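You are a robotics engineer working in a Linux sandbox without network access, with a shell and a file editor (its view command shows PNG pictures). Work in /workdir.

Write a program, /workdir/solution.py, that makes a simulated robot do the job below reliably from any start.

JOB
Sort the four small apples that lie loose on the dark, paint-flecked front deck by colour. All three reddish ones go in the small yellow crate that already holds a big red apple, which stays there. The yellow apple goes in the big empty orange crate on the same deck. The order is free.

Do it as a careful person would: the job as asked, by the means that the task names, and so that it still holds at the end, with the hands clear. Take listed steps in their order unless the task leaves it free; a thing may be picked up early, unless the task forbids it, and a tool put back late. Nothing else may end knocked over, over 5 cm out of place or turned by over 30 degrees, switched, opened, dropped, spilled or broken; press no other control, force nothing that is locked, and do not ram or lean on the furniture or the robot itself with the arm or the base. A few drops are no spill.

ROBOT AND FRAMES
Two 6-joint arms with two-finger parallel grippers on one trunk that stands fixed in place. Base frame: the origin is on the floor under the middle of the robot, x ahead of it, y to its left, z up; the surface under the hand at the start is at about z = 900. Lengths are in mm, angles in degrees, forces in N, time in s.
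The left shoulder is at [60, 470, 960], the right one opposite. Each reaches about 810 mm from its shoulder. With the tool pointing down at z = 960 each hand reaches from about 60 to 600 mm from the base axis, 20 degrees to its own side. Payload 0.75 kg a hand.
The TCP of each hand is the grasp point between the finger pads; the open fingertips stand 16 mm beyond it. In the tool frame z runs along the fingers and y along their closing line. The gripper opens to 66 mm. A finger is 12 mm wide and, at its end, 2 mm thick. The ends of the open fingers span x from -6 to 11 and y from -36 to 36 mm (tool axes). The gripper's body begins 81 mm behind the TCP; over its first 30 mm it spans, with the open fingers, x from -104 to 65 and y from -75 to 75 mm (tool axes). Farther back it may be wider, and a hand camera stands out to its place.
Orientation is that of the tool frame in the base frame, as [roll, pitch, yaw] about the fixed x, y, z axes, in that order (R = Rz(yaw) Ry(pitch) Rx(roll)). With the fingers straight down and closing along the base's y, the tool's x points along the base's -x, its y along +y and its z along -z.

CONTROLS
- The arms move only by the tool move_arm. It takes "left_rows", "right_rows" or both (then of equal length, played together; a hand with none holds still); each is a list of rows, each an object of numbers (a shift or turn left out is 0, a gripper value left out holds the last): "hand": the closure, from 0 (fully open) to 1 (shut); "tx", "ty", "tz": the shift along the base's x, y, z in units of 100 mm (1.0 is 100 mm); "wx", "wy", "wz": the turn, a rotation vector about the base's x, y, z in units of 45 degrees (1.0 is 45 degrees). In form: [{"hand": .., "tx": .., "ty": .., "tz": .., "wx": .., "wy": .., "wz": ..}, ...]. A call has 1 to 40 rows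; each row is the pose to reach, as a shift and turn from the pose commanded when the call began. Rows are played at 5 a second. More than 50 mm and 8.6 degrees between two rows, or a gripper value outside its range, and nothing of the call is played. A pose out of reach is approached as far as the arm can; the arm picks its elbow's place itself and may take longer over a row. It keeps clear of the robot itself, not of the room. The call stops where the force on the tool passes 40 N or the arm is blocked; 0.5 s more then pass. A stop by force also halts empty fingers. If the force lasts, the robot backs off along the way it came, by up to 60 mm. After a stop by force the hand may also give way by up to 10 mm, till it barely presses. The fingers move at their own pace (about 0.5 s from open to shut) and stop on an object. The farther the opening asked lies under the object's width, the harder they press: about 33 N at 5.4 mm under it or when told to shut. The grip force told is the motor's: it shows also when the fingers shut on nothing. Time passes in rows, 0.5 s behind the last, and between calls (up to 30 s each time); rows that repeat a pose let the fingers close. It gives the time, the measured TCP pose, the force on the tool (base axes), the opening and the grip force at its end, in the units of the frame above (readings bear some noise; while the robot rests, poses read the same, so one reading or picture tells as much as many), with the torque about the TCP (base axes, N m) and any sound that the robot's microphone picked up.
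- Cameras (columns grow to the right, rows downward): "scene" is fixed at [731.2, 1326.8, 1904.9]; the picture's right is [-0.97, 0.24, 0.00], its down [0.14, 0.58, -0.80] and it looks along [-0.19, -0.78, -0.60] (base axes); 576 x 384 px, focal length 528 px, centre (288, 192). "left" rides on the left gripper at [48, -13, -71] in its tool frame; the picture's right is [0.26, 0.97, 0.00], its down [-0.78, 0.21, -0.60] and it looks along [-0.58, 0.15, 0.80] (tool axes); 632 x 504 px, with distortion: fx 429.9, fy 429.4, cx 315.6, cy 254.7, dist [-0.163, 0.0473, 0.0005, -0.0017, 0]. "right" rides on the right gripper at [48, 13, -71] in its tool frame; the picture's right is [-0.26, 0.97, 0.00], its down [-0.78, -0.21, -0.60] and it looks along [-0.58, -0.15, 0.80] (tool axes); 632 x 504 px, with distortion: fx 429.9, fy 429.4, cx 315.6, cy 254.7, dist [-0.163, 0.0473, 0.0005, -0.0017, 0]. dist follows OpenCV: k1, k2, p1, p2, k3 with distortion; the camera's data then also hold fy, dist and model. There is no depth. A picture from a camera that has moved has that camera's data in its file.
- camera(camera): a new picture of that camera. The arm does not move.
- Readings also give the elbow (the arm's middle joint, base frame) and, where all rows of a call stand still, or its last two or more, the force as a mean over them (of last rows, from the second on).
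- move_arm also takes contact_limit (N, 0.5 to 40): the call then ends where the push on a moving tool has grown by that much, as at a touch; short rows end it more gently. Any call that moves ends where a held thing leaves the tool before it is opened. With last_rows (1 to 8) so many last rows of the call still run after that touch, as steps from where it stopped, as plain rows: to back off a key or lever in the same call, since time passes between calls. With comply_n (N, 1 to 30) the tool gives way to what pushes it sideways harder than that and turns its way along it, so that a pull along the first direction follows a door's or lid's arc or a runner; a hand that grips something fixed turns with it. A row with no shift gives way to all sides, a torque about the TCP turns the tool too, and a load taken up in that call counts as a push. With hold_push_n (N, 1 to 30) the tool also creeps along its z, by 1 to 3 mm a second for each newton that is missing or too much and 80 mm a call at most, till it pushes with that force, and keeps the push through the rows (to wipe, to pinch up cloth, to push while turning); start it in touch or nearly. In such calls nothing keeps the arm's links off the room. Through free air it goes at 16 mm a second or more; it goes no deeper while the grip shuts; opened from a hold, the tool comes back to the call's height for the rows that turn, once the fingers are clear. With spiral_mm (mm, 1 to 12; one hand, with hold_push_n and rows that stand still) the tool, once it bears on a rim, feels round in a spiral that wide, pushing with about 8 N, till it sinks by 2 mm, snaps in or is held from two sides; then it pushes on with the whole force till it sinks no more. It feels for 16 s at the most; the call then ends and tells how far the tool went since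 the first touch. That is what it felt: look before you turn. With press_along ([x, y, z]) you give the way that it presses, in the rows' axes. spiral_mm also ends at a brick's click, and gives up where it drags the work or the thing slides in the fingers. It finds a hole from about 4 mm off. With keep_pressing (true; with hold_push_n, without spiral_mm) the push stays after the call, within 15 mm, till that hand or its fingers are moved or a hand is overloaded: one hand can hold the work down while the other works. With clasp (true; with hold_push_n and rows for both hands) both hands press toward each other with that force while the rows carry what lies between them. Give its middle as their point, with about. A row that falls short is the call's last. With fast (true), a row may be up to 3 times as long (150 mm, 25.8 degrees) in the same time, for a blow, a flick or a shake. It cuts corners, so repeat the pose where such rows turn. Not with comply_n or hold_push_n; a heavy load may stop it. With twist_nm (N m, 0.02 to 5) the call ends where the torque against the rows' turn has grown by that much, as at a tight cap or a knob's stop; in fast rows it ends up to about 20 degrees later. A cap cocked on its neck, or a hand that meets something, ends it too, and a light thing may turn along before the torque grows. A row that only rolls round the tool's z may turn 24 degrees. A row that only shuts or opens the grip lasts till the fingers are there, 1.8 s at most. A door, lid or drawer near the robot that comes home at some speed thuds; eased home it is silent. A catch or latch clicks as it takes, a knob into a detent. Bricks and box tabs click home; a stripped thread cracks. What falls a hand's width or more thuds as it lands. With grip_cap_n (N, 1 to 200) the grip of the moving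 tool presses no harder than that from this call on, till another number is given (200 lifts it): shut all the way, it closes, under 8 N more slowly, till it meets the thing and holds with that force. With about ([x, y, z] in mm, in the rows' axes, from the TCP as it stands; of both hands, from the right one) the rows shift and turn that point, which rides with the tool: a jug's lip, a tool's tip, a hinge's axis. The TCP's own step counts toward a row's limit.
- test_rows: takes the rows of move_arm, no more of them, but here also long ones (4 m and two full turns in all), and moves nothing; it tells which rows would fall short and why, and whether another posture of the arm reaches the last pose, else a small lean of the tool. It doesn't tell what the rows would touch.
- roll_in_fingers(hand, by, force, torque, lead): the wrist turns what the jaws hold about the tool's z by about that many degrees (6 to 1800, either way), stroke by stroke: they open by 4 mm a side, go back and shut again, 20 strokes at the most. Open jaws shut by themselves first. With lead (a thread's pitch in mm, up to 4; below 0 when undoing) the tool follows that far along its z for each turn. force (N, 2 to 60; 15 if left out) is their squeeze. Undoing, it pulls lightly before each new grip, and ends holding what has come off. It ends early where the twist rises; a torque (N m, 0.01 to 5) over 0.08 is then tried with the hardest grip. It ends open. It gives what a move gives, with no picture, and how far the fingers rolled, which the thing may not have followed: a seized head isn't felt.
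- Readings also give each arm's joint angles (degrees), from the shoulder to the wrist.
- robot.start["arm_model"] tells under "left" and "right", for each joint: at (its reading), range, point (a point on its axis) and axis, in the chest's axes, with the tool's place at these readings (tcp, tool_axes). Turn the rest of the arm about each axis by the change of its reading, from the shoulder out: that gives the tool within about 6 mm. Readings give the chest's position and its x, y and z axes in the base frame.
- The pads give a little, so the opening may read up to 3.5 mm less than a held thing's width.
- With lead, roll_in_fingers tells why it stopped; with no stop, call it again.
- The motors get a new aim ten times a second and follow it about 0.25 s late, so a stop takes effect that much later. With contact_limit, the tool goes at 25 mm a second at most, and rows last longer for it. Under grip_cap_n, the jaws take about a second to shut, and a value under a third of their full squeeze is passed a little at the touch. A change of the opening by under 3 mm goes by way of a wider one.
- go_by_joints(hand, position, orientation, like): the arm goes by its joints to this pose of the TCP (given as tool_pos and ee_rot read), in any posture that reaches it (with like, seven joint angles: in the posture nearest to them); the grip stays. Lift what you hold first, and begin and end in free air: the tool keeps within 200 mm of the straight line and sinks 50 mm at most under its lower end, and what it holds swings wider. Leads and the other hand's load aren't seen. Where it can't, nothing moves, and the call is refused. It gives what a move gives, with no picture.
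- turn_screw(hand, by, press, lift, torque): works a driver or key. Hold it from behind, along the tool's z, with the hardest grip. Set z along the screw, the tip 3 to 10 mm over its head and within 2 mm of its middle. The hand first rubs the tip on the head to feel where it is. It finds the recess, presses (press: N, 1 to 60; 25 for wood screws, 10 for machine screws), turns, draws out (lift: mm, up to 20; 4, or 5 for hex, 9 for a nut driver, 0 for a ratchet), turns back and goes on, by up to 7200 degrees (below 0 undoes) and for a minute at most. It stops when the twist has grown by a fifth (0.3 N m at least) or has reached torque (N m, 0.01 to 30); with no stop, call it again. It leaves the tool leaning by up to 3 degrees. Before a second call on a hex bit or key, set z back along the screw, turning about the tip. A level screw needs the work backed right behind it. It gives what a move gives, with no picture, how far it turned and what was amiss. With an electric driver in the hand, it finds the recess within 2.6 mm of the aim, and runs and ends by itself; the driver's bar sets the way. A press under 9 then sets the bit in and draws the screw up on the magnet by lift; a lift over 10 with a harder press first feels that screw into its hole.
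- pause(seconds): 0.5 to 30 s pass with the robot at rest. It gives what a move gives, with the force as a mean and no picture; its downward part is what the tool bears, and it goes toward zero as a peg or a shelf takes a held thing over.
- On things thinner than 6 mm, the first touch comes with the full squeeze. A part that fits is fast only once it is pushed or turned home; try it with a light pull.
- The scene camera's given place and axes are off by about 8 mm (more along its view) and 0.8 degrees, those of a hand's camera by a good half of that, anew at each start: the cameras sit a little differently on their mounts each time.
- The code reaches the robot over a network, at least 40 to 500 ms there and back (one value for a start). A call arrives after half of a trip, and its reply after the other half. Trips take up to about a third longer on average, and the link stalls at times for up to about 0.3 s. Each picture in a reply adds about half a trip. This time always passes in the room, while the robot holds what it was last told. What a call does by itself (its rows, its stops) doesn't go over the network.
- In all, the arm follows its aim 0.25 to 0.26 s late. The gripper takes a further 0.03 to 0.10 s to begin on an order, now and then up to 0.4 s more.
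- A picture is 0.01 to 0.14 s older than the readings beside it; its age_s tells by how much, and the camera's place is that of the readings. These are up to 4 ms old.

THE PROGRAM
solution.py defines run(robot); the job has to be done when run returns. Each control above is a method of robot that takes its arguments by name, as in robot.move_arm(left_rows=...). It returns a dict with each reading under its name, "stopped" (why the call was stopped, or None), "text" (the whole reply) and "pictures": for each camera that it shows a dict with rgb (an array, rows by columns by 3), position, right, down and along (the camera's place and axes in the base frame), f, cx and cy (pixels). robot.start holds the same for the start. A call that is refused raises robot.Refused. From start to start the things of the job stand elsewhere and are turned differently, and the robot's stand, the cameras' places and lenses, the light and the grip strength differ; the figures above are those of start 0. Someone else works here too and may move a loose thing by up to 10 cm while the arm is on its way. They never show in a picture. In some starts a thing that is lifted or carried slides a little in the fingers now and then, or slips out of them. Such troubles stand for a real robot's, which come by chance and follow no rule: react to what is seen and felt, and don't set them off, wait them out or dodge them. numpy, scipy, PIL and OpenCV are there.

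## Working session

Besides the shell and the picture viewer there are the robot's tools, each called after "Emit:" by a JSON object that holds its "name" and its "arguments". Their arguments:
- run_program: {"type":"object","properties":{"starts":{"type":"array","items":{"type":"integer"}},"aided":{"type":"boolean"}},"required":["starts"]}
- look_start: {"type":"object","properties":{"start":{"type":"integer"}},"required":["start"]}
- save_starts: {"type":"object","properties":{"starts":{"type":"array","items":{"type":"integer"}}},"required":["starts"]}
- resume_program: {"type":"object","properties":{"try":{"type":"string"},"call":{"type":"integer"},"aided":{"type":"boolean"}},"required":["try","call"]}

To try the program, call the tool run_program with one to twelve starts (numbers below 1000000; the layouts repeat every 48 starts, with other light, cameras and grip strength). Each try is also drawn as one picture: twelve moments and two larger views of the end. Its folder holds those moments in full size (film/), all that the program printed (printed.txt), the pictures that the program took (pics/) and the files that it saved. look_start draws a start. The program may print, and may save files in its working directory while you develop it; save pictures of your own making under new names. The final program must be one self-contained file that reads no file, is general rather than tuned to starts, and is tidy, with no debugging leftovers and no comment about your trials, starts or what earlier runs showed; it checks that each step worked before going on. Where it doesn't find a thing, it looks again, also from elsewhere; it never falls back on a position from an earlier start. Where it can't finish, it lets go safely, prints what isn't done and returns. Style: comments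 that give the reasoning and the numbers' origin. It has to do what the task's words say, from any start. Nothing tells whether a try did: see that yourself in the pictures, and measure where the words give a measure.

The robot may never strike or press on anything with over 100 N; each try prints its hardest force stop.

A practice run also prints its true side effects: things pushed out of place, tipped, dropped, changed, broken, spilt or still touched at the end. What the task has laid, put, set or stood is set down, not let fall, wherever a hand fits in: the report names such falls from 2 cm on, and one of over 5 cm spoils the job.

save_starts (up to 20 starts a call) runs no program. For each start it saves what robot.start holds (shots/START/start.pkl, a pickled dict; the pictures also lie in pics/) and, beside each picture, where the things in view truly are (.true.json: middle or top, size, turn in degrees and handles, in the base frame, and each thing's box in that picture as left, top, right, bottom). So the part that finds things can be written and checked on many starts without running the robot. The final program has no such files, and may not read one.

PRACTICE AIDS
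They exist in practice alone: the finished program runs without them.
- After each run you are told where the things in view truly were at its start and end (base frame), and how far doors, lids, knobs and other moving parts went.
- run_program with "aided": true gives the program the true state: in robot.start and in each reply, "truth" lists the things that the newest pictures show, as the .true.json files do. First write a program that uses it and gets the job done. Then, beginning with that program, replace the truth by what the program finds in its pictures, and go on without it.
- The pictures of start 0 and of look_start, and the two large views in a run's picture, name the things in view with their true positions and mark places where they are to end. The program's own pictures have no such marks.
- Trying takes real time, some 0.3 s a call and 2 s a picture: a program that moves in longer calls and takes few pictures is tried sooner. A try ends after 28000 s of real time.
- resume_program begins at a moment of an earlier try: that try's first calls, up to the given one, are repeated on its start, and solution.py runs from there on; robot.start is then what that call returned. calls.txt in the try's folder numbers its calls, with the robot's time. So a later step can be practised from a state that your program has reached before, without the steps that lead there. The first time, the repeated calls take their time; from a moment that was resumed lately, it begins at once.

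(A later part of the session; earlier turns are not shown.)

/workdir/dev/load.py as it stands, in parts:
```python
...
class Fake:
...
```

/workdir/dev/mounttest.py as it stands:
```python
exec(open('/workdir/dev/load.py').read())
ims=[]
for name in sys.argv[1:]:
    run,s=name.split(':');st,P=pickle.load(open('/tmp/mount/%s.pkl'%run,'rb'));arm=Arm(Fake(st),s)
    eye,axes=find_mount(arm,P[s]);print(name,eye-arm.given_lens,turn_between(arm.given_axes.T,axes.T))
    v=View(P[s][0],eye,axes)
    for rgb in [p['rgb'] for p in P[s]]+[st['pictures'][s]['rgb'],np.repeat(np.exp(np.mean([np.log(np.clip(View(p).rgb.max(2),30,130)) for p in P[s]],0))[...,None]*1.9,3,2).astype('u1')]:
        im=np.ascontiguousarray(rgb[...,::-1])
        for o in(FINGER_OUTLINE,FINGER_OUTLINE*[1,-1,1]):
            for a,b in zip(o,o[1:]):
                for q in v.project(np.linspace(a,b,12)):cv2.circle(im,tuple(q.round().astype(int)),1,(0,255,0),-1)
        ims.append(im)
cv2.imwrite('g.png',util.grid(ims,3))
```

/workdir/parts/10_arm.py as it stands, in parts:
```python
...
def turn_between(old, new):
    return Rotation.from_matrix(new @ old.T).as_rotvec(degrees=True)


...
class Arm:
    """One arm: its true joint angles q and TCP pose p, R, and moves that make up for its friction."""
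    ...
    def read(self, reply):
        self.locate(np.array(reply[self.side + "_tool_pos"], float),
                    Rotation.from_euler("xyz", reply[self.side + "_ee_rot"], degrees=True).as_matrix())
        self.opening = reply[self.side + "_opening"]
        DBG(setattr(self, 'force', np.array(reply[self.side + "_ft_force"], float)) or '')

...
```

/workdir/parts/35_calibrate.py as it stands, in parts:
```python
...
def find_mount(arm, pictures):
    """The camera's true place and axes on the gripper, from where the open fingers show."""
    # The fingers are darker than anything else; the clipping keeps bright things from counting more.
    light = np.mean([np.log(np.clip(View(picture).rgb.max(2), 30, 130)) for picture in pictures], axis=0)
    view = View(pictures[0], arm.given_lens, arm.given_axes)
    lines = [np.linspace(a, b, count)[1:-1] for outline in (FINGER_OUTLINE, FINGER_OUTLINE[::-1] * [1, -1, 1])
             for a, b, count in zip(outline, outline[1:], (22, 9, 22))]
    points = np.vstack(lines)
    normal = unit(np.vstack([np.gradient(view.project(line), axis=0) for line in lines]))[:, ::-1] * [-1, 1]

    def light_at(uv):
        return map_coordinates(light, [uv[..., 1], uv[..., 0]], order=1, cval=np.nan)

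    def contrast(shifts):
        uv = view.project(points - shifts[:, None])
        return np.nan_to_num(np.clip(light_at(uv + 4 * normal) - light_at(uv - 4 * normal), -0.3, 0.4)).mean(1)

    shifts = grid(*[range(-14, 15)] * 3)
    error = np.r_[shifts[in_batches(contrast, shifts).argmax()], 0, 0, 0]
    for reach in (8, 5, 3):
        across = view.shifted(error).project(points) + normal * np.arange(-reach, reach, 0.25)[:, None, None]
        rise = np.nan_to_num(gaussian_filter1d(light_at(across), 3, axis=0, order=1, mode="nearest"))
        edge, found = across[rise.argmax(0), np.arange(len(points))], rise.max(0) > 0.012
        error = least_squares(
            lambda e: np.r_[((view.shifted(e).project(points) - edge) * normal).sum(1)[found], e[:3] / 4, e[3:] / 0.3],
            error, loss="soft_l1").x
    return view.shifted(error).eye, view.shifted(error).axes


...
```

```bash
cd /workdir && cat parts/30_see.py
```

```text
# ---------------------------------------------------------------------------------------------
# Seeing
# ---------------------------------------------------------------------------------------------

# The part of the deck that is searched, in x and in y: all that the hands reach, with a margin.
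FIELD = [(230, 900), (-620, 760)]


class View:
    """A picture with the place (eye) and axes of its camera."""

    def __init__(self, picture, eye=None, axes=None):
        self.eye = np.array(picture["position"], float) if eye is None else eye
        self.axes = camera_axes(picture) if axes is None else axes
        self.focal = np.array([picture["f"], picture.get("fy", picture["f"])])
        self.middle = np.array([picture["cx"], picture["cy"]])
        self.distortion = picture.get("dist", np.zeros(5))[:4]
        self.from_hand = False
        self.rgb = cv2.GaussianBlur(picture["rgb"].astype(np.float32), (0, 0), 0.8)
        red, green, blue = np.moveaxis(self.rgb, -1, 0)
        # Apples and crates are warm, if pale where overexposed; the deck with its rust and flecks is not.
        self.warm = (red - blue > 42) & ((blue < 0.66 * red) | (red > 220)) & (green < 1.03 * red)
        # Glare adds green and blue to a crate's colour at about 0.7 to 1, so this stays the same
        # from its shady side to its sunny one.
        self.tint = (green - 0.7 * blue) / (red + 1)
        self.deck = blue > green + 2  # the deck's paint is purple, grass and leaves are not
        self.fruit = self.warm
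        self.free = np.zeros_like(self.warm)  # where the robot isn't in the way
        self.free[2:-2, 2:-2] = True

    def edge_gaps(self):
        """For each of 12 bearings, how far each pixel is from an edge that faces about that way."""
        slopes = np.array([cv2.Sobel(self.rgb, cv2.CV_32F, *order) for order in ((1, 0), (0, 1))])
        steepest = norm(slopes, axis=0).argmax(-1)[None, ..., None]
        across, down = np.take_along_axis(slopes, steepest, -1)[..., 0]
        edge = cv2.Canny(across.astype(np.int16), down.astype(np.int16), 20, 40, L2gradient=True) > 0
        facing = np.arctan2(down, across)
        alike = [np.abs(np.sin(facing - number * np.pi / 12)) < np.sin(np.pi / 12) for number in range(12)]
        return np.array([cv2.distanceTransform(np.uint8(~mask), cv2.DIST_L2, 3) for mask in edge & alike])

    def tinted(self, tint):
        return self.warm & (np.abs(self.tint - tint) < 0.04 + 0.1 * tint)

    def placed(self, eye, axes):
        """The same picture with its camera elsewhere."""
        other = copy.copy(self)
        other.eye, other.axes = eye, axes
        return other

    def shifted(self, error):
        """The error is a shift and a turn of the camera."""
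        return self.placed(self.eye + error[:3], self.axes @ turn(error[3:]).T)

    def project(self, points):
        x, y, ahead = np.moveaxis((points - self.eye) @ self.axes.T, -1, 0)
        # What lies beside or behind the camera is put far outside the picture.
        ahead = np.maximum(ahead, 0.4 * np.hypot(x, y) + 1e-6)
        x, y = x / ahead, y / ahead
        k1, k2, p1, p2 = self.distortion
        r2 = x * x + y * y
        gain = 1 + k1 * r2 + k2 * r2 * r2 + 2 * (p1 * y + p2 * x)
        return np.stack([x * gain + p2 * r2, y * gain + p1 * r2], -1) * self.focal + self.middle

    def pixels(self, points):
        """Row and column of points; those out of sight land on the border, which isn't free."""
        column, row = np.moveaxis(np.rint(self.project(points)).astype(int), -1, 0)
        return np.clip(row, 0, self.free.shape[0] - 1), np.clip(column, 0, self.free.shape[1] - 1)

    def cover(self, points, thickness):
        """The pixels of the convex body that the points span."""
        body = points[:, None] + thickness * unit(grid(*[(-1, 0, 1)] * 3))
        hull = cv2.convexHull(np.rint(self.project(body.reshape(-1, 3))).astype(np.int32))
        return cv2.fillConvexPoly(np.zeros(self.free.shape, np.uint8), hull, 1) > 0

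    def hide(self, parts):
        for points, thickness in parts:
            self.free &= ~self.cover(points, thickness)

    def mark_fruit(self, crates):
        """Fruit is what is warm and isn't the tint of a crate that is in that part of the picture."""
        self.fruit = self.warm.copy()
        for crate in crates:
            ring = crate.place(crate.fit, crate.outline(crate.fit, self.eye)[0]) * [1, 1, 0]
            self.fruit &= ~(self.tinted(crate.tint) & self.cover(np.vstack([ring + DECK * Z, ring + crate.rim * Z]), 4))

    def doubt(self, points):
        """How far off this view may place things that lie at the points."""
        wobble = 0.014 if self.from_hand else 0.003  # how far off its aim is after calibration, in radians
        return wobble * ((self.eye - points) ** 2).sum(-1) / np.maximum(self.eye[2] - points[..., 2], 1)

    def sees(self, points, crates=()):
        seen = self.free[self.pixels(points)]
        for crate in crates:
            seen &= ~crate.hides(points, self.eye)
        return seen


def outline_score(view, thing, fits, warp=lambda points: points):
    """For each fit, the share of the outline with the thing's colour within and none without.

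    Its colour outside speaks more against a fit than another colour within, which may just hide it.
    """
    like = thing.likeness(view)
    within, without = np.where(like, 1, -0.5) * view.free, -2.0 * like * view.free
    local, out = thing.outline(fits, view.eye, 32 if isinstance(thing, Crate) else 8)
    # Wide margins draw a search toward the thing, narrow ones settle it.
    return np.mean([(within[view.pixels(warp(thing.place(fits, local - margin * out)))]
                     + without[view.pixels(warp(thing.place(fits, local + margin * out)))]).mean(-1)
                    for margin in (6, 16, 36)], axis=0)


def edges(view, thing, reach, crates=()):
    """Follow the picture across the thing's outline, reach mm to either side, to its true edge.

    Gives the outline's points that have an edge, the edges' pixels, the normals there, and how
    many mm outside the outline the edges lie.
    """
    local, out = thing.outline(thing.fit, view.eye)
    scale = view.focal[0] / norm(thing.place(thing.fit, local) - view.eye, axis=-1).mean()
    # Steps of half a pixel, and 3 pixels more at each end to see what lies on either side of an edge.
    half = int(2 * max(reach * scale, 2)) + 6
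    across = thing.place(thing.fit, local + out * np.arange(-half, half + 1)[:, None, None] / (2 * scale))
    uv = view.project(across).astype(np.float32)
    colours = cv2.remap(view.rgb, uv[..., 0], uv[..., 1], cv2.INTER_LINEAR)
    red, green, blue = np.moveaxis(gaussian_filter1d(colours, 1.5, axis=0, order=1), -1, 0)
    pixels = view.pixels(across)
    like, warm, seen = thing.likeness(view)[pixels], view.warm[pixels], view.sees(across, crates)
    # Against the deck the warmth falls, whatever its white flecks do; against warm things any colour may change.
    strength = np.where(warm[12:], norm([red, green, blue], axis=0)[6:-6], (blue - red)[6:-6])
    # An apple tinges the floor beside it, so its own colour beyond an edge only makes that count less.
    beyond = np.where(like[12:], 0.0 if isinstance(thing, Crate) else 0.6, 1)
    strength = strength * beyond * (like[:-12] & seen[:-12] & seen[12:])
    found, step = strength.max(0) > 1.5, strength.argmax(0) + 6
    edge = uv[step, np.arange(len(local))]
    sight = thing.place(thing.fit, local) - view.eye
    outward = thing.place(thing.fit, local + out) - thing.place(thing.fit, local)
    tangent = np.cross(outward, Z if isinstance(thing, Crate) else unit(sight))
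    normal = unit(view.project(view.eye + sight + tangent) - view.project(view.eye + sight))[:, ::-1] * [1, -1]
    # An edge is good to 0.6 pixels, and the things' shapes to 0.8 mm.
    return local[found], edge[found], normal[found] / np.hypot(0.6, 0.8 * scale), (step[found] - half) / (2 * scale)


def misfit(view, thing, fit, found, usual):
    """How far the edges lie off the outline; far beyond the usual, they count less and less."""
    local, edge, normal, _ = found
    off = ((view.project(thing.place(fit, local)) - edge) * normal).sum(-1)
    return np.sign(off) * usual * np.sqrt(np.log1p((off / usual) ** 2))


def settle(views, thing, reaches, doubt, crates=()):
    """Fit a thing to its edges in the views. Gives the share of its outline that the best view confirms."""
    prior = thing.fit
    for reach in reaches:
        found = [edges(view, thing, reach, crates) for view in views]
        thing.fit = least_squares(
            lambda fit: np.concatenate([(fit - prior) / doubt]
                                       + [misfit(v, thing, fit, f, reach / 3) for v, f in zip(views, found)]),
            thing.fit, ftol=1e-4).x
    return max((np.abs(misfit(v, thing, thing.fit, f, 10)) < 2).sum() for v, f in zip(views, found)) / 48


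def find_crate(views, crate, bounds=(*FIELD, (0, 180))):
    """Search the views for a crate. Gives the best fit and the share of the outline that it has edges for."""
    def best(fits, count):
        scores = in_batches(lambda some: sum(outline_score(view, crate, some) for view in views), fits)
        return fits[np.argsort(-scores)[:count]]

    step = np.array([30, 30, 10])
    fits = grid(*[np.arange(*ends, by) for ends, by in zip(bounds, step)])
    # Only fits that have the crate's colour somewhere near their middle are worth a score.
    inner = crate.place(fits, grid((-60, 60), (-40, 40), [crate.rim]))
    fits = fits[np.any([crate.likeness(view)[view.pixels(inner)] & view.sees(inner) for view in views], (0, 2))]
    if not len(fits):
        return None, 0
    found = copy.copy(crate)
    found.fit = best((best(fits, 8)[:, None] + step * grid(*[np.linspace(-0.6, 0.6, 5)] * 3)).reshape(-1, 3), 1)[0]
    share = settle(views, found, (15, 8, 4), [30, 30, 15])
    return found.fit, share


def skin_evidence(view, apple, fits, crates):
    """For each fit: how much of that disc is in sight, how much of this is fruit, and how much is not even warm."""
    local, _ = apple.outline(fits, view.eye, 12)
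    disc = apple.place(fits, np.concatenate([local * 0.85, local * 0.6, local[:, ::3] * 0.3], 1))
    seen, pixels = view.sees(disc, crates) & (view.doubt(disc.mean(1, keepdims=True)) < 14), view.pixels(disc)
    count = np.maximum(seen.sum(-1), 1)
    return seen.mean(-1), (view.fruit[pixels] & seen).sum(-1) / count, (~view.warm[pixels] & seen).sum(-1) / count


def rim_evidence(view, apple, fits, crates, tolerance):
    """For each fit: the shares of the outline that are in sight with, and without, an edge running along it."""
    rim = apple.place(fits, apple.outline(fits, view.eye, 32)[0])
    uv = view.project(rim)
    run = np.roll(uv, 1, axis=1) - np.roll(uv, -1, axis=1)
    gaps = view.edge_gaps
    bearing = np.rint(np.arctan2(-run[..., 0], run[..., 1]) / np.pi * len(gaps)).astype(int) % len(gaps)
    near = np.hypot(1.2, tolerance * view.focal[0] / norm(rim - view.eye, axis=-1))
    edge, seen = np.clip(2 - gaps[bearing, *view.pixels(rim)] / (0.7 * near), 0, 1), view.sees(rim, crates)
    return (seen * edge).mean(-1), (seen * (1 - edge)).mean(-1)


def skin_colours(view, apple, crates):
    """Colours from all over the apple's disc, keeping clear of any crate's rim in front of it."""
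    local = apple.outline(apple.fit, view.eye)[0] * np.sqrt(np.linspace(0.02, 0.85, 20))[:, None, None]
    disc = apple.place(apple.fit, local.reshape(-1, 3))
    pixels = view.pixels(disc)
    return view.rgb[pixels][view.warm[pixels] & view.sees(disc) & view.sees(disc - 10 * Z, crates)]


def find_apples(view, crates):
    """The apples that a view shows on the deck and in the crates.

    Colour only tells where one might be, since apples tinge the crate round them. Round edges decide.
    """
    view.mark_fruit(crates)
    fits = grid(*[np.arange(*ends, 4) for ends in FIELD], [29, 32, 35, 41])
    probe = Apple(fits[0], None)
    nearly_fruit = cv2.dilate((view.fruit & view.free).astype(np.uint8), np.ones((15, 15))) > 0
    cross = 0.5 * np.array([X, Y, -X, -Y])
    fits = fits[in_batches(lambda some: nearly_fruit[view.pixels(probe.place(some, cross))].sum(1), fits) > 1]
    for crate in crates:
        fits = fits[np.abs(crate.outside(fits) + WALL / 2) > fits[:, 2] - 8]
    in_sight, fruit, cold = in_batches(lambda some: skin_evidence(view, probe, some, crates), fits)
    fits = fits[(in_sight > 0.3) & (fruit > 0.25) & (cold < 0.15)]
    view, apples, scores = copy.copy(view), [], None
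    while len(fits):
        if scores is None:
            evidence = in_batches(lambda some: rim_evidence(view, probe, some, crates, 3), fits)
            scores = np.dot([1, -0.5], evidence) * np.sqrt(fits[:, 2] / 32)
        if scores.max() < 0.2:
            break
        fit = fits[scores.argmax()]
        scores[(norm(fits - fit, axis=1) < 15) & ((fits[:, 2] > BIG) == (fit[2] > BIG))] = 0
        apple = Apple(fit, next((crate for crate in crates if crate.outside(fit) < 0), None))
        # A crate's floor is higher than the deck, so the same disc means a place nearer to the camera.
        apple.fit[:2] += (view.eye - fit)[:2] * (apple.ground - DECK) / (view.eye[2] - DECK)
        settle([view], apple, (4, 3), [10, 10, 3], crates)
        (edged,), (bare,) = rim_evidence(view, apple, apple.fit[None], crates, 2)
        red, green, blue = skin_colours(view, apple, crates).T
        around = view.cover(apple.centre[None], 1.6 * apple.radius) & ~view.warm & view.free
        on_deck = apple.crate or view.deck[around].sum() > 0.15 * around.sum()
        if edged < max(0.35, 1.5 * bare) or not 27 < apple.radius < 45 or len(red) < 100 or not on_deck:
            continue
        # This hue runs from 0 for red to 1 for yellow. The big apple is a deeper red than the others:
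        # a good quarter of it is under 0.08, against 0.15 at the least.
        hue = (green - blue) / (red - blue)
        if not apple.big == (apple.radius > BIG) == (np.percentile(hue, 28) < 0.115):
            continue
        # Reddish apples are partly yellow, so the reddest part tells. Overexposed red looks yellower.
        apple.hues.append(np.percentile(hue, 8) - 0.08 * np.mean(red >= 250))
        apple.doubt = view.doubt(apple.centre) / edged ** 2
        # From close by, an apple with high shoulders looks larger than a wider one without.
        if edged > 0.65 and norm(apple.centre - view.eye) > 270:
            apple.radii.append(apple.radius)
        DBG(note=apple, ev=np.array([edged, bare, *np.ravel(skin_evidence(view, apple, apple.fit[None], crates)), apple.hues[0], np.percentile(hue, 28)]))
        apples.append(apple)
        view.free = view.free & ~view.cover(apple.centre[None], 1.15 * apple.radius)
        fits, scores = fits[norm(fits[:, :2] - fit[:2], axis=1) > 0.75 * (fits[:, 2] + fit[2])], None
    return apples


def narrowest(view, apple):
    """The level direction in which an apple, seen from above, is narrowest."""
    local, _, _, bulge = edges(view, apple, 5)
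    bearing = np.arctan2(local[:, 1], local[:, 0])[:, None] * [1, 2, 3]
    # Of the outline's waves, only the second changes the width.
    waves = np.c_[np.cos(bearing), np.sin(bearing), np.ones(len(local))]
    sizes = least_squares(lambda k: np.r_[waves @ k - bulge, k / 3], np.zeros(7), loss="cauchy", f_scale=0.7).x
    middle = np.arctan2(-sizes[4], -sizes[1]) / 2
    return np.array([np.cos(middle), np.sin(middle), 0])


def find_held(arm, picture, radius):
    """Where the held apple shows in the tool frame. It isn't quite a ball, so only changes of this can be trusted."""
    view = View(picture, arm.lens, arm.lens_axes)
    view.hide([(finger, 1.5) for finger in arm.fingers()])
    fits = grid(range(-20, 26), range(-25, 26), [radius])
    scores = np.dot([1, -0.5], rim_evidence(view, HeldApple(fits[0], None), fits, [], 2.5))
    return np.average(fits[:, :2], axis=0, weights=np.exp(40 * scores)) @ [X, Z]
```

```bash
cd /workdir && cat parts/40_plan.py; cat build.sh dev/sub.py dev/debug.py dev/logger.py; cat dev/faults_t.py
```

```text
# ---------------------------------------------------------------------------------------------
# Planning
# ---------------------------------------------------------------------------------------------

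PAD = 3.0  # the pads' middle, in the tool's x
STANDOFF = 58.0  # with an apple's middle this far ahead, the fingertips are 8 mm clear of its top
MACHINE = 800.0  # the machine behind the crates overhangs the deck from a little beyond this x
REACH = 755.0  # how far from the shoulder a hand can grasp on the deck, leaning by 60 degrees
UNFIT = 1000.0  # the cost of a pose that can't be used

# Lean beyond the least that reaches, side lean and spin.
ATTITUDES = [(-15, 40), (-40, 40), (-175, 175)]


def clearance(arm, p, R, things, ground):
    """The gripper's least distance from the things, the machine and what the apple lies on.

    The ground's height is known better than the things' places, so it is granted 6 mm.
    """
    points = arm.gripper_points(p, R)
    gaps = [points[..., 2] - ground + 6, MACHINE - points[..., 0]] + [t.distance(points) for t in things]
    return (np.min(gaps, axis=0) - arm.gripper[:, 3]).min(-1)


def tightness(gap):
    """A cost for coming close: none from 16 mm on, steep below the 6 mm that places may be off."""
    return (np.maximum(16 - gap, 0) / 5) ** 2 + np.maximum(6 - gap, 0) ** 2 + UNFIT * (gap < -4)


def strain(arm, q):
    """A cost for a stretched arm, whose friction reads as force, and for a wound-up wrist."""
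    beyond = np.maximum(JOINT_MIN - q + arm.bias, q - arm.bias - JOINT_MAX).max(-1)
    return ((np.maximum(STRETCHED + 10 - lever(q), 0) / 45) ** 3 + (np.maximum(112 - lever(q), 0) / 2) ** 2
            + (np.maximum(48 - q[..., 2], 0) / 15) ** 2 + (q[..., 3] / 60) ** 2 + (q[..., 5] / 300) ** 2
            + (UNFIT + 100 * beyond) * (beyond > 0))


def tipping(up, other, snug):
    """A cost for setting an apple down at another tilt than it lay, both given as up in tool axes.

    Up to 15 degrees or so it rocks back, beyond that it rolls. One that fills the gripper must not
    roll about any axis but the closing line, or it jams between the open fingers.
    """
    return 4 * np.tanh((angle(up, other) / 22) ** 2) + snug * (np.degrees(up[..., 1] - other[..., 1]) / 7) ** 2


def grasp_clearance(arm, p, R, apple, things):
    """The clearance on the way to a grasp, which runs along the fingers."""
    near = [t for t in things if t is not apple and t.distance(apple.centre) < 220]
    way = [p - back * R[..., 2] for back in (0, 20, 40, STANDOFF)]
    return np.min([clearance(arm, point, R, near, apple.ground) for point in way], axis=0)


def way_out(R):
    """The steepest direction in which the open fingers slide off an apple without pushing it."""
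    closing = R[..., 1]
    return unit(Z - closing * closing[..., 2:])


def plan_grasps(arm, apple, things, narrow, depth=3.0, up=None):
    """Attitudes to grasp the apple in, with their costs, cheapest first.

    The apple's middle is to lie depth beyond the TCP. If narrow is given, the fingers are to close
    along that direction; if up is, the apple will be set down with that tool direction upward.
    """
    def attitudes(v):
        return arm.attitude(apple.centre, arm.least_lean(apple.centre) + v[:, 0], v[:, 1], v[:, 2])

    def cost(v):
        R = attitudes(v)
        p = apple.centre - R @ [PAD, 0, depth]
        total = (np.maximum(*[strain(arm, arm.joints(p - back * R[:, :, 2], R)) for back in (0, STANDOFF + 25)])
                 + tightness(grasp_clearance(arm, p, R, apple, things) - 2) + (angle(R[:, 2], -Z) / 40) ** 2)
        # Apples are up to 10 % wider slantwise than across, so the closing line is kept level.
        total += (np.degrees(R[:, 2, 1]) / (15 if narrow is None else 3)) ** 2
        if narrow is not None:
            total += (np.degrees(R[:, :, 1] @ np.cross(Z, narrow)) / 8) ** 2
        return total if up is None else total + tipping(R[:, 2], up, narrow is not None)

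    samples, costs = evolve(cost, ATTITUDES, [15, 20, 20])
    return attitudes(samples), costs


def plan_release(arm, area, things, radius, snug, more, ups, up_costs, in_hand=None):
    """The cheapest pose to let an apple go in, such that so many more can follow it.

    The area gives bounds for two numbers and a function that makes ground points of them. The
    apple is upright when one of the tool directions ups is, each at its cost. Before the grasp,
    its place in the hand is still to be chosen. Gives the pose, that place and the cost.
    """
    bounds, ground_points = area
    middle = ground_points(np.mean(bounds, axis=1)[None])[0]
    things = [t for t in things if t.distance(middle) < 300]

    def poses(v):
        spot = ground_points(v[:, :2]) + FLAT * radius * Z
        R = arm.attitude(spot, arm.least_lean(spot) + v[:, 2], v[:, 3], v[:, 4])
        held = PAD * X + v[:, 5:6] * Z if in_hand is None else np.broadcast_to(in_hand, spot.shape)
        return spot + np.maximum(v[:, 6:], 0) * Z - np.einsum("nij,nj->ni", R, held), R, spot, held

    def room_cost(v):
        p, R, _, held = poses(v)
        # Where the hand doesn't fit in all the way, it may stop a little short of the ground.
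        short = np.maximum(v[:, 6], 0)
        return (strain(arm, arm.joints(p, R)) + tightness(release_clearance(arm, p, R, held, radius, things, middle[2]))
                + (held[:, 2] / 7) ** 2 + short / 2 + (np.maximum(short - 8, 0) / 2) ** 2)

    def cost(v):
        return room_cost(v) + (tipping(poses(v)[1][:, None, 2], ups, snug) + up_costs).min(1)

    samples, own = evolve(cost, [*bounds, *ATTITUDES, (-1, 4 if snug else 7), (-30, 30)],
                          [15, 15, 1000, 1000, 120, 1000, 1000])
    p, R, spot, held = poses(samples)
    total = own
    if more:
        # after[i, j]: what release j costs on top once an apple lies at spot i.
        hands = arm.gripper_points(p, R)
        to_hand = np.array([(norm(hands - lying, axis=-1) - arm.gripper[:, 3]).min(-1) for lying in spot])
        gap = np.minimum(to_hand, norm(spot - spot[:, None], axis=-1) - radius) - radius + LEEWAY
        after = np.minimum(tightness(gap), 200)
        second = room_cost(samples) + after
        third = np.array([(row + after).min(-1) for row in second]) if more > 1 else 0
        total = own + (second + third).min(-1)
    best = total.argmin()
    return (p[best], R[best]), held[best], own[best]


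def release_clearance(arm, p, R, in_hand, radius, things, ground):
    """The clearance of the hand and the apple in it at a release, and of the hand on its way out."""
    centre = p + np.einsum("...ij,...j->...i", R, in_hand)
    return np.min([clearance(arm, p + out * way_out(R), R, things, ground) for out in (0, 25)]
                  + [t.distance(centre) - radius + 2 for t in things], axis=0)


def plan_look(arm, point, distance, level, slant, wrist=None):
    """Joint angles at which the hand is above the level and its camera sees the point from about that distance.

    It looks down on it as steeply as it can; slant is the angle off the vertical that still does.
    wrist, if given, is the forearm roll and wrist pitch to come near to.
    """
    def poses(v):
        R = arm.attitude(point, v[:, 0], v[:, 1], v[:, 2])
        # The point is to show in the picture's upper middle, which the fingers leave free.
        ray = R @ (unit(np.array([0, -0.22, 1])) @ arm.lens_axes)
        return point - distance * v[:, 3:] * ray - R @ arm.lens, R, ray

    def cost(v):
        p, R, ray = poses(v)
        q = arm.joints(p, R)
        total = (2 * strain(arm, q) + tightness(clearance(arm, p, R, [], level - 10))
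                 + (angle(ray, -Z) / slant) ** 2 + ((v[:, 3] - 1) / 0.15) ** 2)
        # With its shoulder leaning far back, the arm errs in other ways than it does at work.
        total += (np.minimum(q[:, 1] + 20, 0) / 7) ** 2
        return total if wrist is None else total + (norm(q[:, 3:5] - wrist, axis=1) / 12) ** 2

    samples, costs = evolve(cost, [(-30, 80), *ATTITUDES[1:], (0.7, 2)], [30, 40, 60, 10])
    if costs[0] >= UNFIT:
        raise Setback(f"the {arm.side} hand can't look there")
    return arm.joints(*poses(samples[:1])[:2])[0]
#!/bin/bash
cd /workdir
if [ "$1" = final ]; then cat parts/*.py | grep -v '^ *DBG(' > solution.py; else cat parts/*.py dev/logger.py dev/debug.py $1 > solution.py; fi
python -m py_compile solution.py
def sub(f,pairs):
    s=open(f).read()
    for a,b in pairs:
        assert s.count(a)==1,(f,a,s.count(a))
        s=s.replace(a,b)
    open(f,'w').write(s)
def between(f,a,b,new):
    s=open(f).read();assert s.count(a)==1,(a,s.count(a));i=s.index(a);j=s.index(b,i+1)
    open(f,'w').write(s[:i]+new+s[j:])


_run = run
_state = {}
def _truth():
    T = {}
    for n, k, o in _state['r'].log:
        for t in o.get('truth') or []: T[t['size'][0]] = t
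    return T
def DBG(*a, apple=None, narrow=None, held=None, crate=None, note=None, ev=None, crates=None):
    if note is not None: note.ev = ev; return
    if a == ('',): return
    a = list(a); T = _truth()
    if T and crates: a += ['TRUE'] + [np.r_[T[c.half[0] * 2]['centre'][:2] - c.fit[:2], (T[c.half[0] * 2]['yaw'] - c.fit[2] + 90) % 180 - 90] for c in crates if c.half[0] * 2 in T]
    if T and apple is not None:
        t = min(T.values(), key=lambda t: norm(t['centre'] - apple.centre)); a += ['TRUE', t['size'][0], t['centre'] - apple.centre, 'narrow@%.0f' % ((np.degrees(np.arctan2(narrow[1], narrow[0])) - t['yaw']) % 180)]
    if T and held is not None:
        t = min([t for t in T.values() if t['size'][0] < 70], key=lambda t: norm(t['centre'] - held)); c = T[crate.half[0] * 2]
        yaw = crate.fit[2] + (c['yaw'] - crate.fit[2] + 90) % 180 - 90
        a += ['RELERR', about(Z, crate.fit[2] - yaw) @ (t['centre'] - np.r_[c['centre'][:2], 0]) + np.r_[crate.fit[:2], 0] - held, 'tilt', t['tilt']]
    print('#%d' % (len(_state['r'].log) - 1), *['%.1f' % x if isinstance(x, float) else x for x in a], file=_state['f'], flush=True)
def run(robot):
    r = _state['r'] = Logged(robot); _state['f'] = open('dbg.txt', 'w'); views = []; na = Job.note_apples
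    def note(s, v, *a, **k):
        views.append((v.picture, v.eye, v.axes, np.packbits(v.free), [c.fit for c in s.crates], list(_truth().values()), len(r.log) - 1)); return na(s, v, *a, **k)
    Job.note_apples = note; vi = View.__init__
    def init(s, p, *a): vi(s, p, *a); s.picture = p
    View.__init__ = init; t0 = _time.time()
    try: _run(r)
    finally:
        _pk.dump((r.log, views), open('log.pkl', 'wb')); Job.note_apples = na; View.__init__ = vi; DBG('real time', _time.time() - t0)


import pickle as _pk, time as _time
np.set_printoptions(suppress=True, precision=1, linewidth=200)
class Logged:
    def __init__(s, r): s._r = r; s.start = r.start; s.Refused = r.Refused; s.log = [('start', {}, r.start)]
    def __getattr__(s, n):
        def f(**k):
            o = getattr(s._r, n)(**k); s.log.append((n, k, o)); return o
        return f
    def save(s): _pk.dump(s.log, open('log.pkl', 'wb'))


_run2 = run
def run(robot):
    key = round(robot.start['pictures']['scene']['position'][0], 1)
    fault = FAULTS.get(key, 'none').split(); print('FAULT', fault)
    saved = [(c, n, getattr(c, n)) for c in (Job, Arm) for n in list(vars(c)) if callable(getattr(c, n))]
    count = Counter()
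    def hook(c, name):
        old = getattr(c, name)
        def deco(f):
            def g(s, *a, **k):
                count[f] += 1; return f(old, count[f], s, *a, **k)
            setattr(c, name, g)
        return deco
    mv = robot.move_arm; pending = []
    class R:
        start = robot.start; Refused = robot.Refused
        def __getattr__(s, n): return getattr(robot, n)
        def move_arm(s, **k):
            if pending:
                what = pending.pop(0); rows = next(iter(k.values()))
                if what == 'weak':
                    mv(**{next(iter(k)): [dict(hand=1)]}, grip_cap_n=1); pending.insert(0, 'strong')
                elif what == 'strong': k['grip_cap_n'] = 200
                elif what == 'offset':
                    mv(**{next(iter(k)): [dict(tz=0.0)]}); o = mv(**k); return mv(**{next(iter(k)): [dict(tz=-0.22)]})
                elif what == 'open':
                    for r in rows[len(rows) // 4:len(rows) // 4 + 3]: r['hand'] = 0
                    rows[-1]['hand'] = 1
            return mv(**k)
        def camera(s, camera):
            o = robot.camera(camera=camera)
            if camera == 'scene' and 'blind' in fault: o['pictures']['scene']['rgb'] = o['pictures']['scene']['rgb'] * 0 + 60
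            return o
    @hook(Job, 'carry')
    def _(old, n, s, arm, apple, goal, more):
        if 'weak_lift' in fault and n in (1, 3): pending.append('weak')
        if 'weak_carry' in fault and n in (1, 3): pending.extend(['', 'weak'])
        if 'open_lift' in fault and n in (1, 3): pending.append('open')
        if 'open_carry' in fault and n in (1, 3): pending.extend(['', 'open'])
        if 'crate' in fault and n in (1, 2, 3): s.shift_crate(goal, goal.fit + [[-50, 70, 8], [-60, -30, -10], [0, 90, 0]][n - 1])
        if 'offset' in fault and n == 3: pending.extend(['', 'offset'])
        return old(s, arm, apple, goal, more)
    @hook(Job, 'let_go')
    def _(old, n, s, *a):
        old(s, *a)
        if 'offset' in fault and n in (1, 2): pending.append('offset')
    @hook(Job, 'pick')
    def _(old, n, s, *a):
        if 'offset' in fault and n == 4: pending.append('offset')
        return old(s, *a)
    @hook(Job, 'inspect')
    def _(old, n, s, arm, apple):
        if 'shift' in fault and n in (1, 4): apple.fit = apple.fit + [-70, 30, 0]
        a, v = old(s, arm, apple)
        if 'shift' in fault and n in (2, 5, 7): a.fit = a.fit + [-45, 0, 0]
        return a, v
    @hook(Job, 'transfer')
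    def _(old, n, s, apple):
        if 'relay' in fault and n == 1: apple.tries = 2
        return old(s, apple)
    @hook(Arm, 'grip')
    def _(old, n, s, opening):
        old(s, opening)
        if 'jam' in fault and opening == WIDE - 4 and not count['jam']: count['jam'] = 1; old(s, OPEN); s.fake = 1; s.opening = 66
    if 'jam' in fault:
        g = Arm.grip
        def grip(s, opening):
            if opening == 0 and getattr(s, 'fake', 0): s.fake = 0; return
            g(s, opening)
        Arm.grip = grip
    try: _run2(R())
    finally:
        for c, n, f in saved: setattr(c, n, f)
```

```bash
cd /workdir && cat > /tmp/m0.py <<'E'
exec(open('/workdir/dev/load.py').read())
out={}
for f in sorted(glob.glob('/tmp/mount/*.pkl')):
    st,P=pickle.load(open(f,'rb'))
    for s in P:
        if len(P[s])<4: continue
        arm=Arm(Fake(st),s);t=time.time();eye,axes=find_mount(arm,P[s])
        e=np.r_[eye-arm.given_lens,turn_between(arm.given_axes.T,axes.T)]
        out[f[11:-4],s]=e;print(f[11:-4],s,e,'given',arm.given_lens,'%.1f'%(time.time()-t))
pickle.dump(out,open('/tmp/m0.pkl','wb'))
E
python /tmp/m0.py > /tmp/m0.txt; head -60 /tmp/m0.txt; python dev/mounttest.py 021_start110:right
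```

```text
015_start101 left [-5.5 -1.1  8.2  0.2 -0.2 -0.2] given [ 47.7 -12.9 -70.4] 0.5
015_start101 right [-1.5  0.9 -0.6  0.2  0.2  0.4] given [ 48.7  13.1 -70.7] 0.7
015_start103 left [-1.5  1.  -0.4  0.   0.1 -0.6] given [ 47.3 -12.9 -70.5] 0.6
015_start103 right [  5.2  -0.3 -11.4   0.2   0.2   0. ] given [ 46.9  12.8 -68.3] 0.6
015_start104 left [-3.4  0.5  3.9 -0.4 -0.1 -0.3] given [ 47.7 -13.3 -70.6] 0.6
015_start104 right [ 2.9  1.  -0.6  0.2 -0.1 -0.1] given [ 47.7  13.2 -71.2] 0.6
015_start106 left [-0.2  0.1 -0.6 -0.  -0.4 -0.4] given [ 48.5 -13.2 -70.3] 0.6
015_start106 right [-1.2 -3.6  3.5  0.1  0.5  0.2] given [ 47.6  13.3 -70.7] 0.6
015_start112 left [-9.1 -4.2  1.3 -0.   0.2 -0.4] given [ 48.8 -12.7 -70.2] 0.6
015_start112 right [3.6 4.  1.9 0.7 0.1 0.5] given [ 47.3  12.3 -71. ] 0.6
015_start50 left [-0.5 -2.1 -0.9 -0.3 -0.1 -0.3] given [ 47.5 -13.2 -70.4] 0.6
015_start50 right [ 0.5  5.  -0.  -0.3  0.2  0.6] given [ 48.9  13.4 -70.9] 0.6
015_start96 left [ 0.7 -7.6 -5.5  0.2  0.2 -0.1] given [ 47.7 -13.3 -70.5] 0.7
015_start96 right [-2.9 -3.4  4.1  0.9 -0.1  0.4] given [ 48.4  13.1 -70.7] 0.5
015_start98 left [-4.1 -2.1  2.7 -0.1  0.3  0.1] given [ 48.2 -13.4 -70.6] 0.6
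015_start98 right [ 1.4  7.3  0.3 -0.   0.1  0.3] given [ 48.   13.3 -70.6] 0.6
015_start99 left [ 8.1 -4.7 -6.8 -0.3  0.4 -0.3] given [ 47.7 -12.1 -69.6] 0.8
015_start99 right [ 4.9  4.7 -8.6  0.2  0.1  0.3] given [ 47.4  11.8 -69.9] 0.7
016_start100 left [-4.3 -1.6 -0.3 -0.1  0.1 -0.3] given [ 48.7 -12.3 -70.2] 0.5
016_start100 right [-2.3  5.4  6.3  0.2  0.   0.4] given [ 47.5  12.4 -70.9] 0.5
016_start102 left [-4.   1.6 -5.1 -0.2  0.3  0.4] given [ 48.6 -13.4 -69.9] 0.4
016_start102 right [ 5.1 -2.  -4.   0.2 -0.1  0.4] given [ 48.6  13.  -70.7] 0.5
016_start105 left [-12.    2.8   2.   -0.1  -0.1  -0.1] given [ 50.5 -13.5 -69. ] 0.5
016_start105 right [-3.4  1.4  5.8 -0.1 -0.1  0.1] given [ 47.4  12.7 -70.7] 0.5
016_start106 left [-0.1  0.  -0.5 -0.  -0.4 -0.4] given [ 48.5 -13.2 -70.3] 0.6
016_start106 right [-1.2 -3.6  3.5  0.2  0.5  0.2] given [ 47.6  13.3 -70.7] 0.7
016_start107 left [-0.5  2.3 -0.2 -0.1  0.1 -0.3] given [ 47.6 -13.  -70.3] 0.8
016_start107 right [ 0.5 -0.5  3.3  0.4 -0.1  0.4] given [ 48.3  13.  -70.7] 0.7
016_start109 left [-1.5 -0.1 -0.   0.2 -0.3 -0.6] given [ 48.2 -12.9 -70.3] 0.7
016_start109 right [ 3.5  0.1 -2.8  0.4  0.1  0.4] given [ 47.8  13.3 -70.9] 0.7
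016_start111 left [-1.2 -0.8  2.4 -0.3  0.2 -0.3] given [ 47.8 -12.6 -70.6] 0.6
016_start111 right [-0.7 -4.3 -1.3 -0.1  0.3  0.2] given [ 48.5  12.6 -70.8] 0.6
016_start112 left [-9.1 -4.1  1.3 -0.   0.2 -0.4] given [ 48.8 -12.7 -70.2] 0.8
016_start112 right [3.6 3.9 1.9 0.6 0.1 0.4] given [ 47.3  12.3 -71. ] 0.7
016_start113 left [ 2.9 -1.4 -2.9 -0.3  0.1 -0.4] given [ 48.3 -13.5 -70.5] 0.6
016_start113 right [-1.8 -2.4  5.1 -0.2  0.   0.1] given [ 48.   13.4 -70.9] 0.7
016_start115 left [-0.5  5.3  2.4 -0.1 -0.2 -0.6] given [ 48.5 -13.  -70.5] 0.6
016_start115 right [-0.1  1.2 -0.9 -0.1 -0.   0.2] given [ 47.7  12.7 -70.7] 0.7
016_start96 left [ 0.7 -7.7 -5.4  0.2  0.2 -0.2] given [ 47.7 -13.3 -70.5] 0.6
016_start96 right [-2.9 -3.5  4.   0.8 -0.   0.4] given [ 48.4  13.1 -70.7] 0.6
016_start97 left [-3.7  2.7 -3.4 -0.4  0.2 -0.3] given [ 47.7 -12.8 -70.3] 0.6
016_start97 right [-1.2  1.  -6.1 -0.1 -0.2  0.2] given [ 48.4  12.9 -70.8] 0.6
017_start145 left [-4.4  2.   2.8 -0.2  0.1 -0.1] given [ 47.3 -12.8 -70.4] 0.6
017_start145 right [ 6.7 -1.3 -8.5  0.   0.   0.3] given [ 47.8  12.6 -69.6] 0.7
017_start148 left [-7.2  4.4  5.4 -0.1 -0.3  0.1] given [ 48.5 -13.  -70.6] 0.4
017_start148 right [-0.8  1.9 -1.3  0.2 -0.2  0. ] given [ 47.6  13.  -70.8] 0.4
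017_start150 left [-6.7 -0.6 10.9 -0.1  0.1  0.4] given [ 47.3 -13.3 -70.3] 0.4
017_start150 right [-1.  -2.4 -1.2 -0.3  0.   0.6] given [ 48.9  13.5 -70.6] 0.4
017_start153 left [ 0.3  4.3  8.7 -0.1 -0.1  0.1] given [ 47.6 -12.8 -70.4] 0.4
017_start153 right [-4.8 -5.6  3.9 -0.1 -0.   0.1] given [ 48.9  12.8 -70.7] 0.4
017_start155 left [ 0.8 -0.6 -2.2 -0.2 -0.1  0.6] given [ 48.  -12.1 -70.3] 0.4
017_start155 right [-7.  -0.3  1.8  0.1 -0.   0.1] given [ 48.   11.7 -70.5] 0.4
017_start159 left [ 7.7 -1.4 -4.2 -0.3  0.2  0.1] given [ 47.7 -11.8 -70.7] 0.4
017_start159 right [-6.7 -0.6  3.9 -0.3 -0.   0.7] given [ 48.6  12.  -71. ] 0.4
017_start163 left [-1.5  5.7  7.2  0.4  0.9  0. ] given [ 47.3 -12.9 -70.5] 0.4
017_start163 right [-3.7 -1.2  2.4 -0.1  0.   0. ] given [ 48.4  12.9 -70.9] 0.5
017_start20 left [-2.9  1.3  0.1 -0.3  0.2 -0.3] given [ 47.8 -13.  -70. ] 0.6
017_start20 right [-1.4  0.2  0.9  0.5  0.1  0.1] given [ 48.7  13.5 -70.8] 0.7
017_start21 left [ 7.5 -4.2 -7.4 -0.2  0.4 -0.2] given [ 47.8 -12.  -69.6] 0.6
017_start21 right [-1.4  3.9 -5.8  0.2 -0.  -0.1] given [ 47.5  12.3 -71. ] 0.6
021_start110:right [ 6.9 -9.2  1.3] [ 0.  -1.2  0.3]
```

View /workdir/g.png

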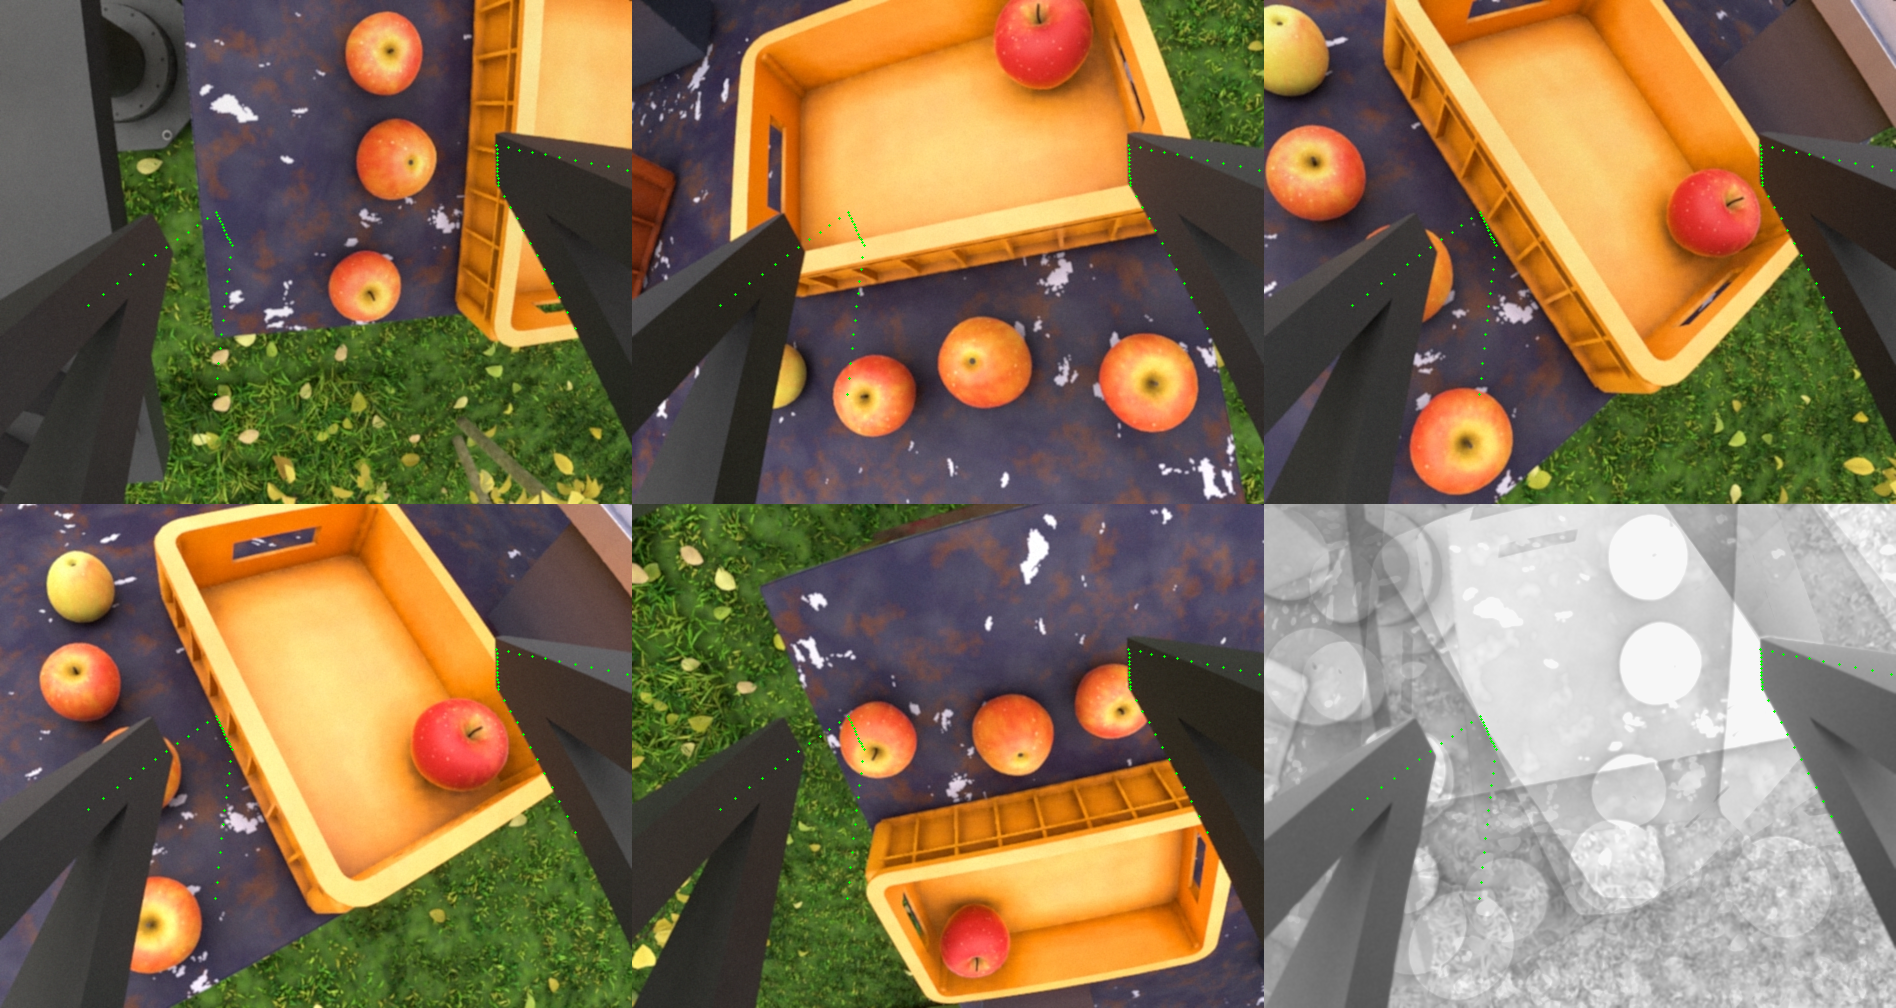

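```bash
cd /workdir && cat > /tmp/m1.py <<'E'
exec(open('/workdir/dev/load.py').read())
src=open('/workdir/parts/35_calibrate.py').read().replace("range(-14, 15)","range(-24, 25)")
exec(src)
st,P=pickle.load(open('/tmp/mount/021_start110.pkl','rb'))
arm=Arm(Fake(st),'right');t=time.time();eye,axes=find_mount(arm,P['right']);print(eye-arm.given_lens,turn_between(arm.given_axes.T,axes.T),time.time()-t)
o=pickle.load(open('/tmp/m0.pkl','rb'));u={(k[0][4:],k[1]):v for k,v in o.items()};E=np.array(list(u.values()))
print(len(E),E.std(0),np.abs(E).max(0))
for s in('left','right'):
    arm=Arm(Fake(st),s);E=np.array([v for k,v in u.items() if k[1]==s and k[0]!='start110']);c=E[:,:3]@arm.given_axes.T;print(s,c.mean(0),c.std(0),np.abs(c).max(0))
print((eye-arm.given_lens)@arm.given_axes.T)
E
python /tmp/m1.py
```

```text
[-6.5 -2.7 17.2] [ 0.8  0.1 -0.1] 2.4820339679718018
128 [4.1 3.  5.  0.3 0.3 0.4] [12.   9.2 15.6  0.9  1.2  0.9]
left [-0.2  0.8  0.7] [2.7 2.8 6.1] [ 7.2  8.7 16.4]
right [0.5 0.1 0.8] [2.7 2.6 5.7] [ 7.5  8.5 13.6]
[-0.9 -4.7 17.9]
```

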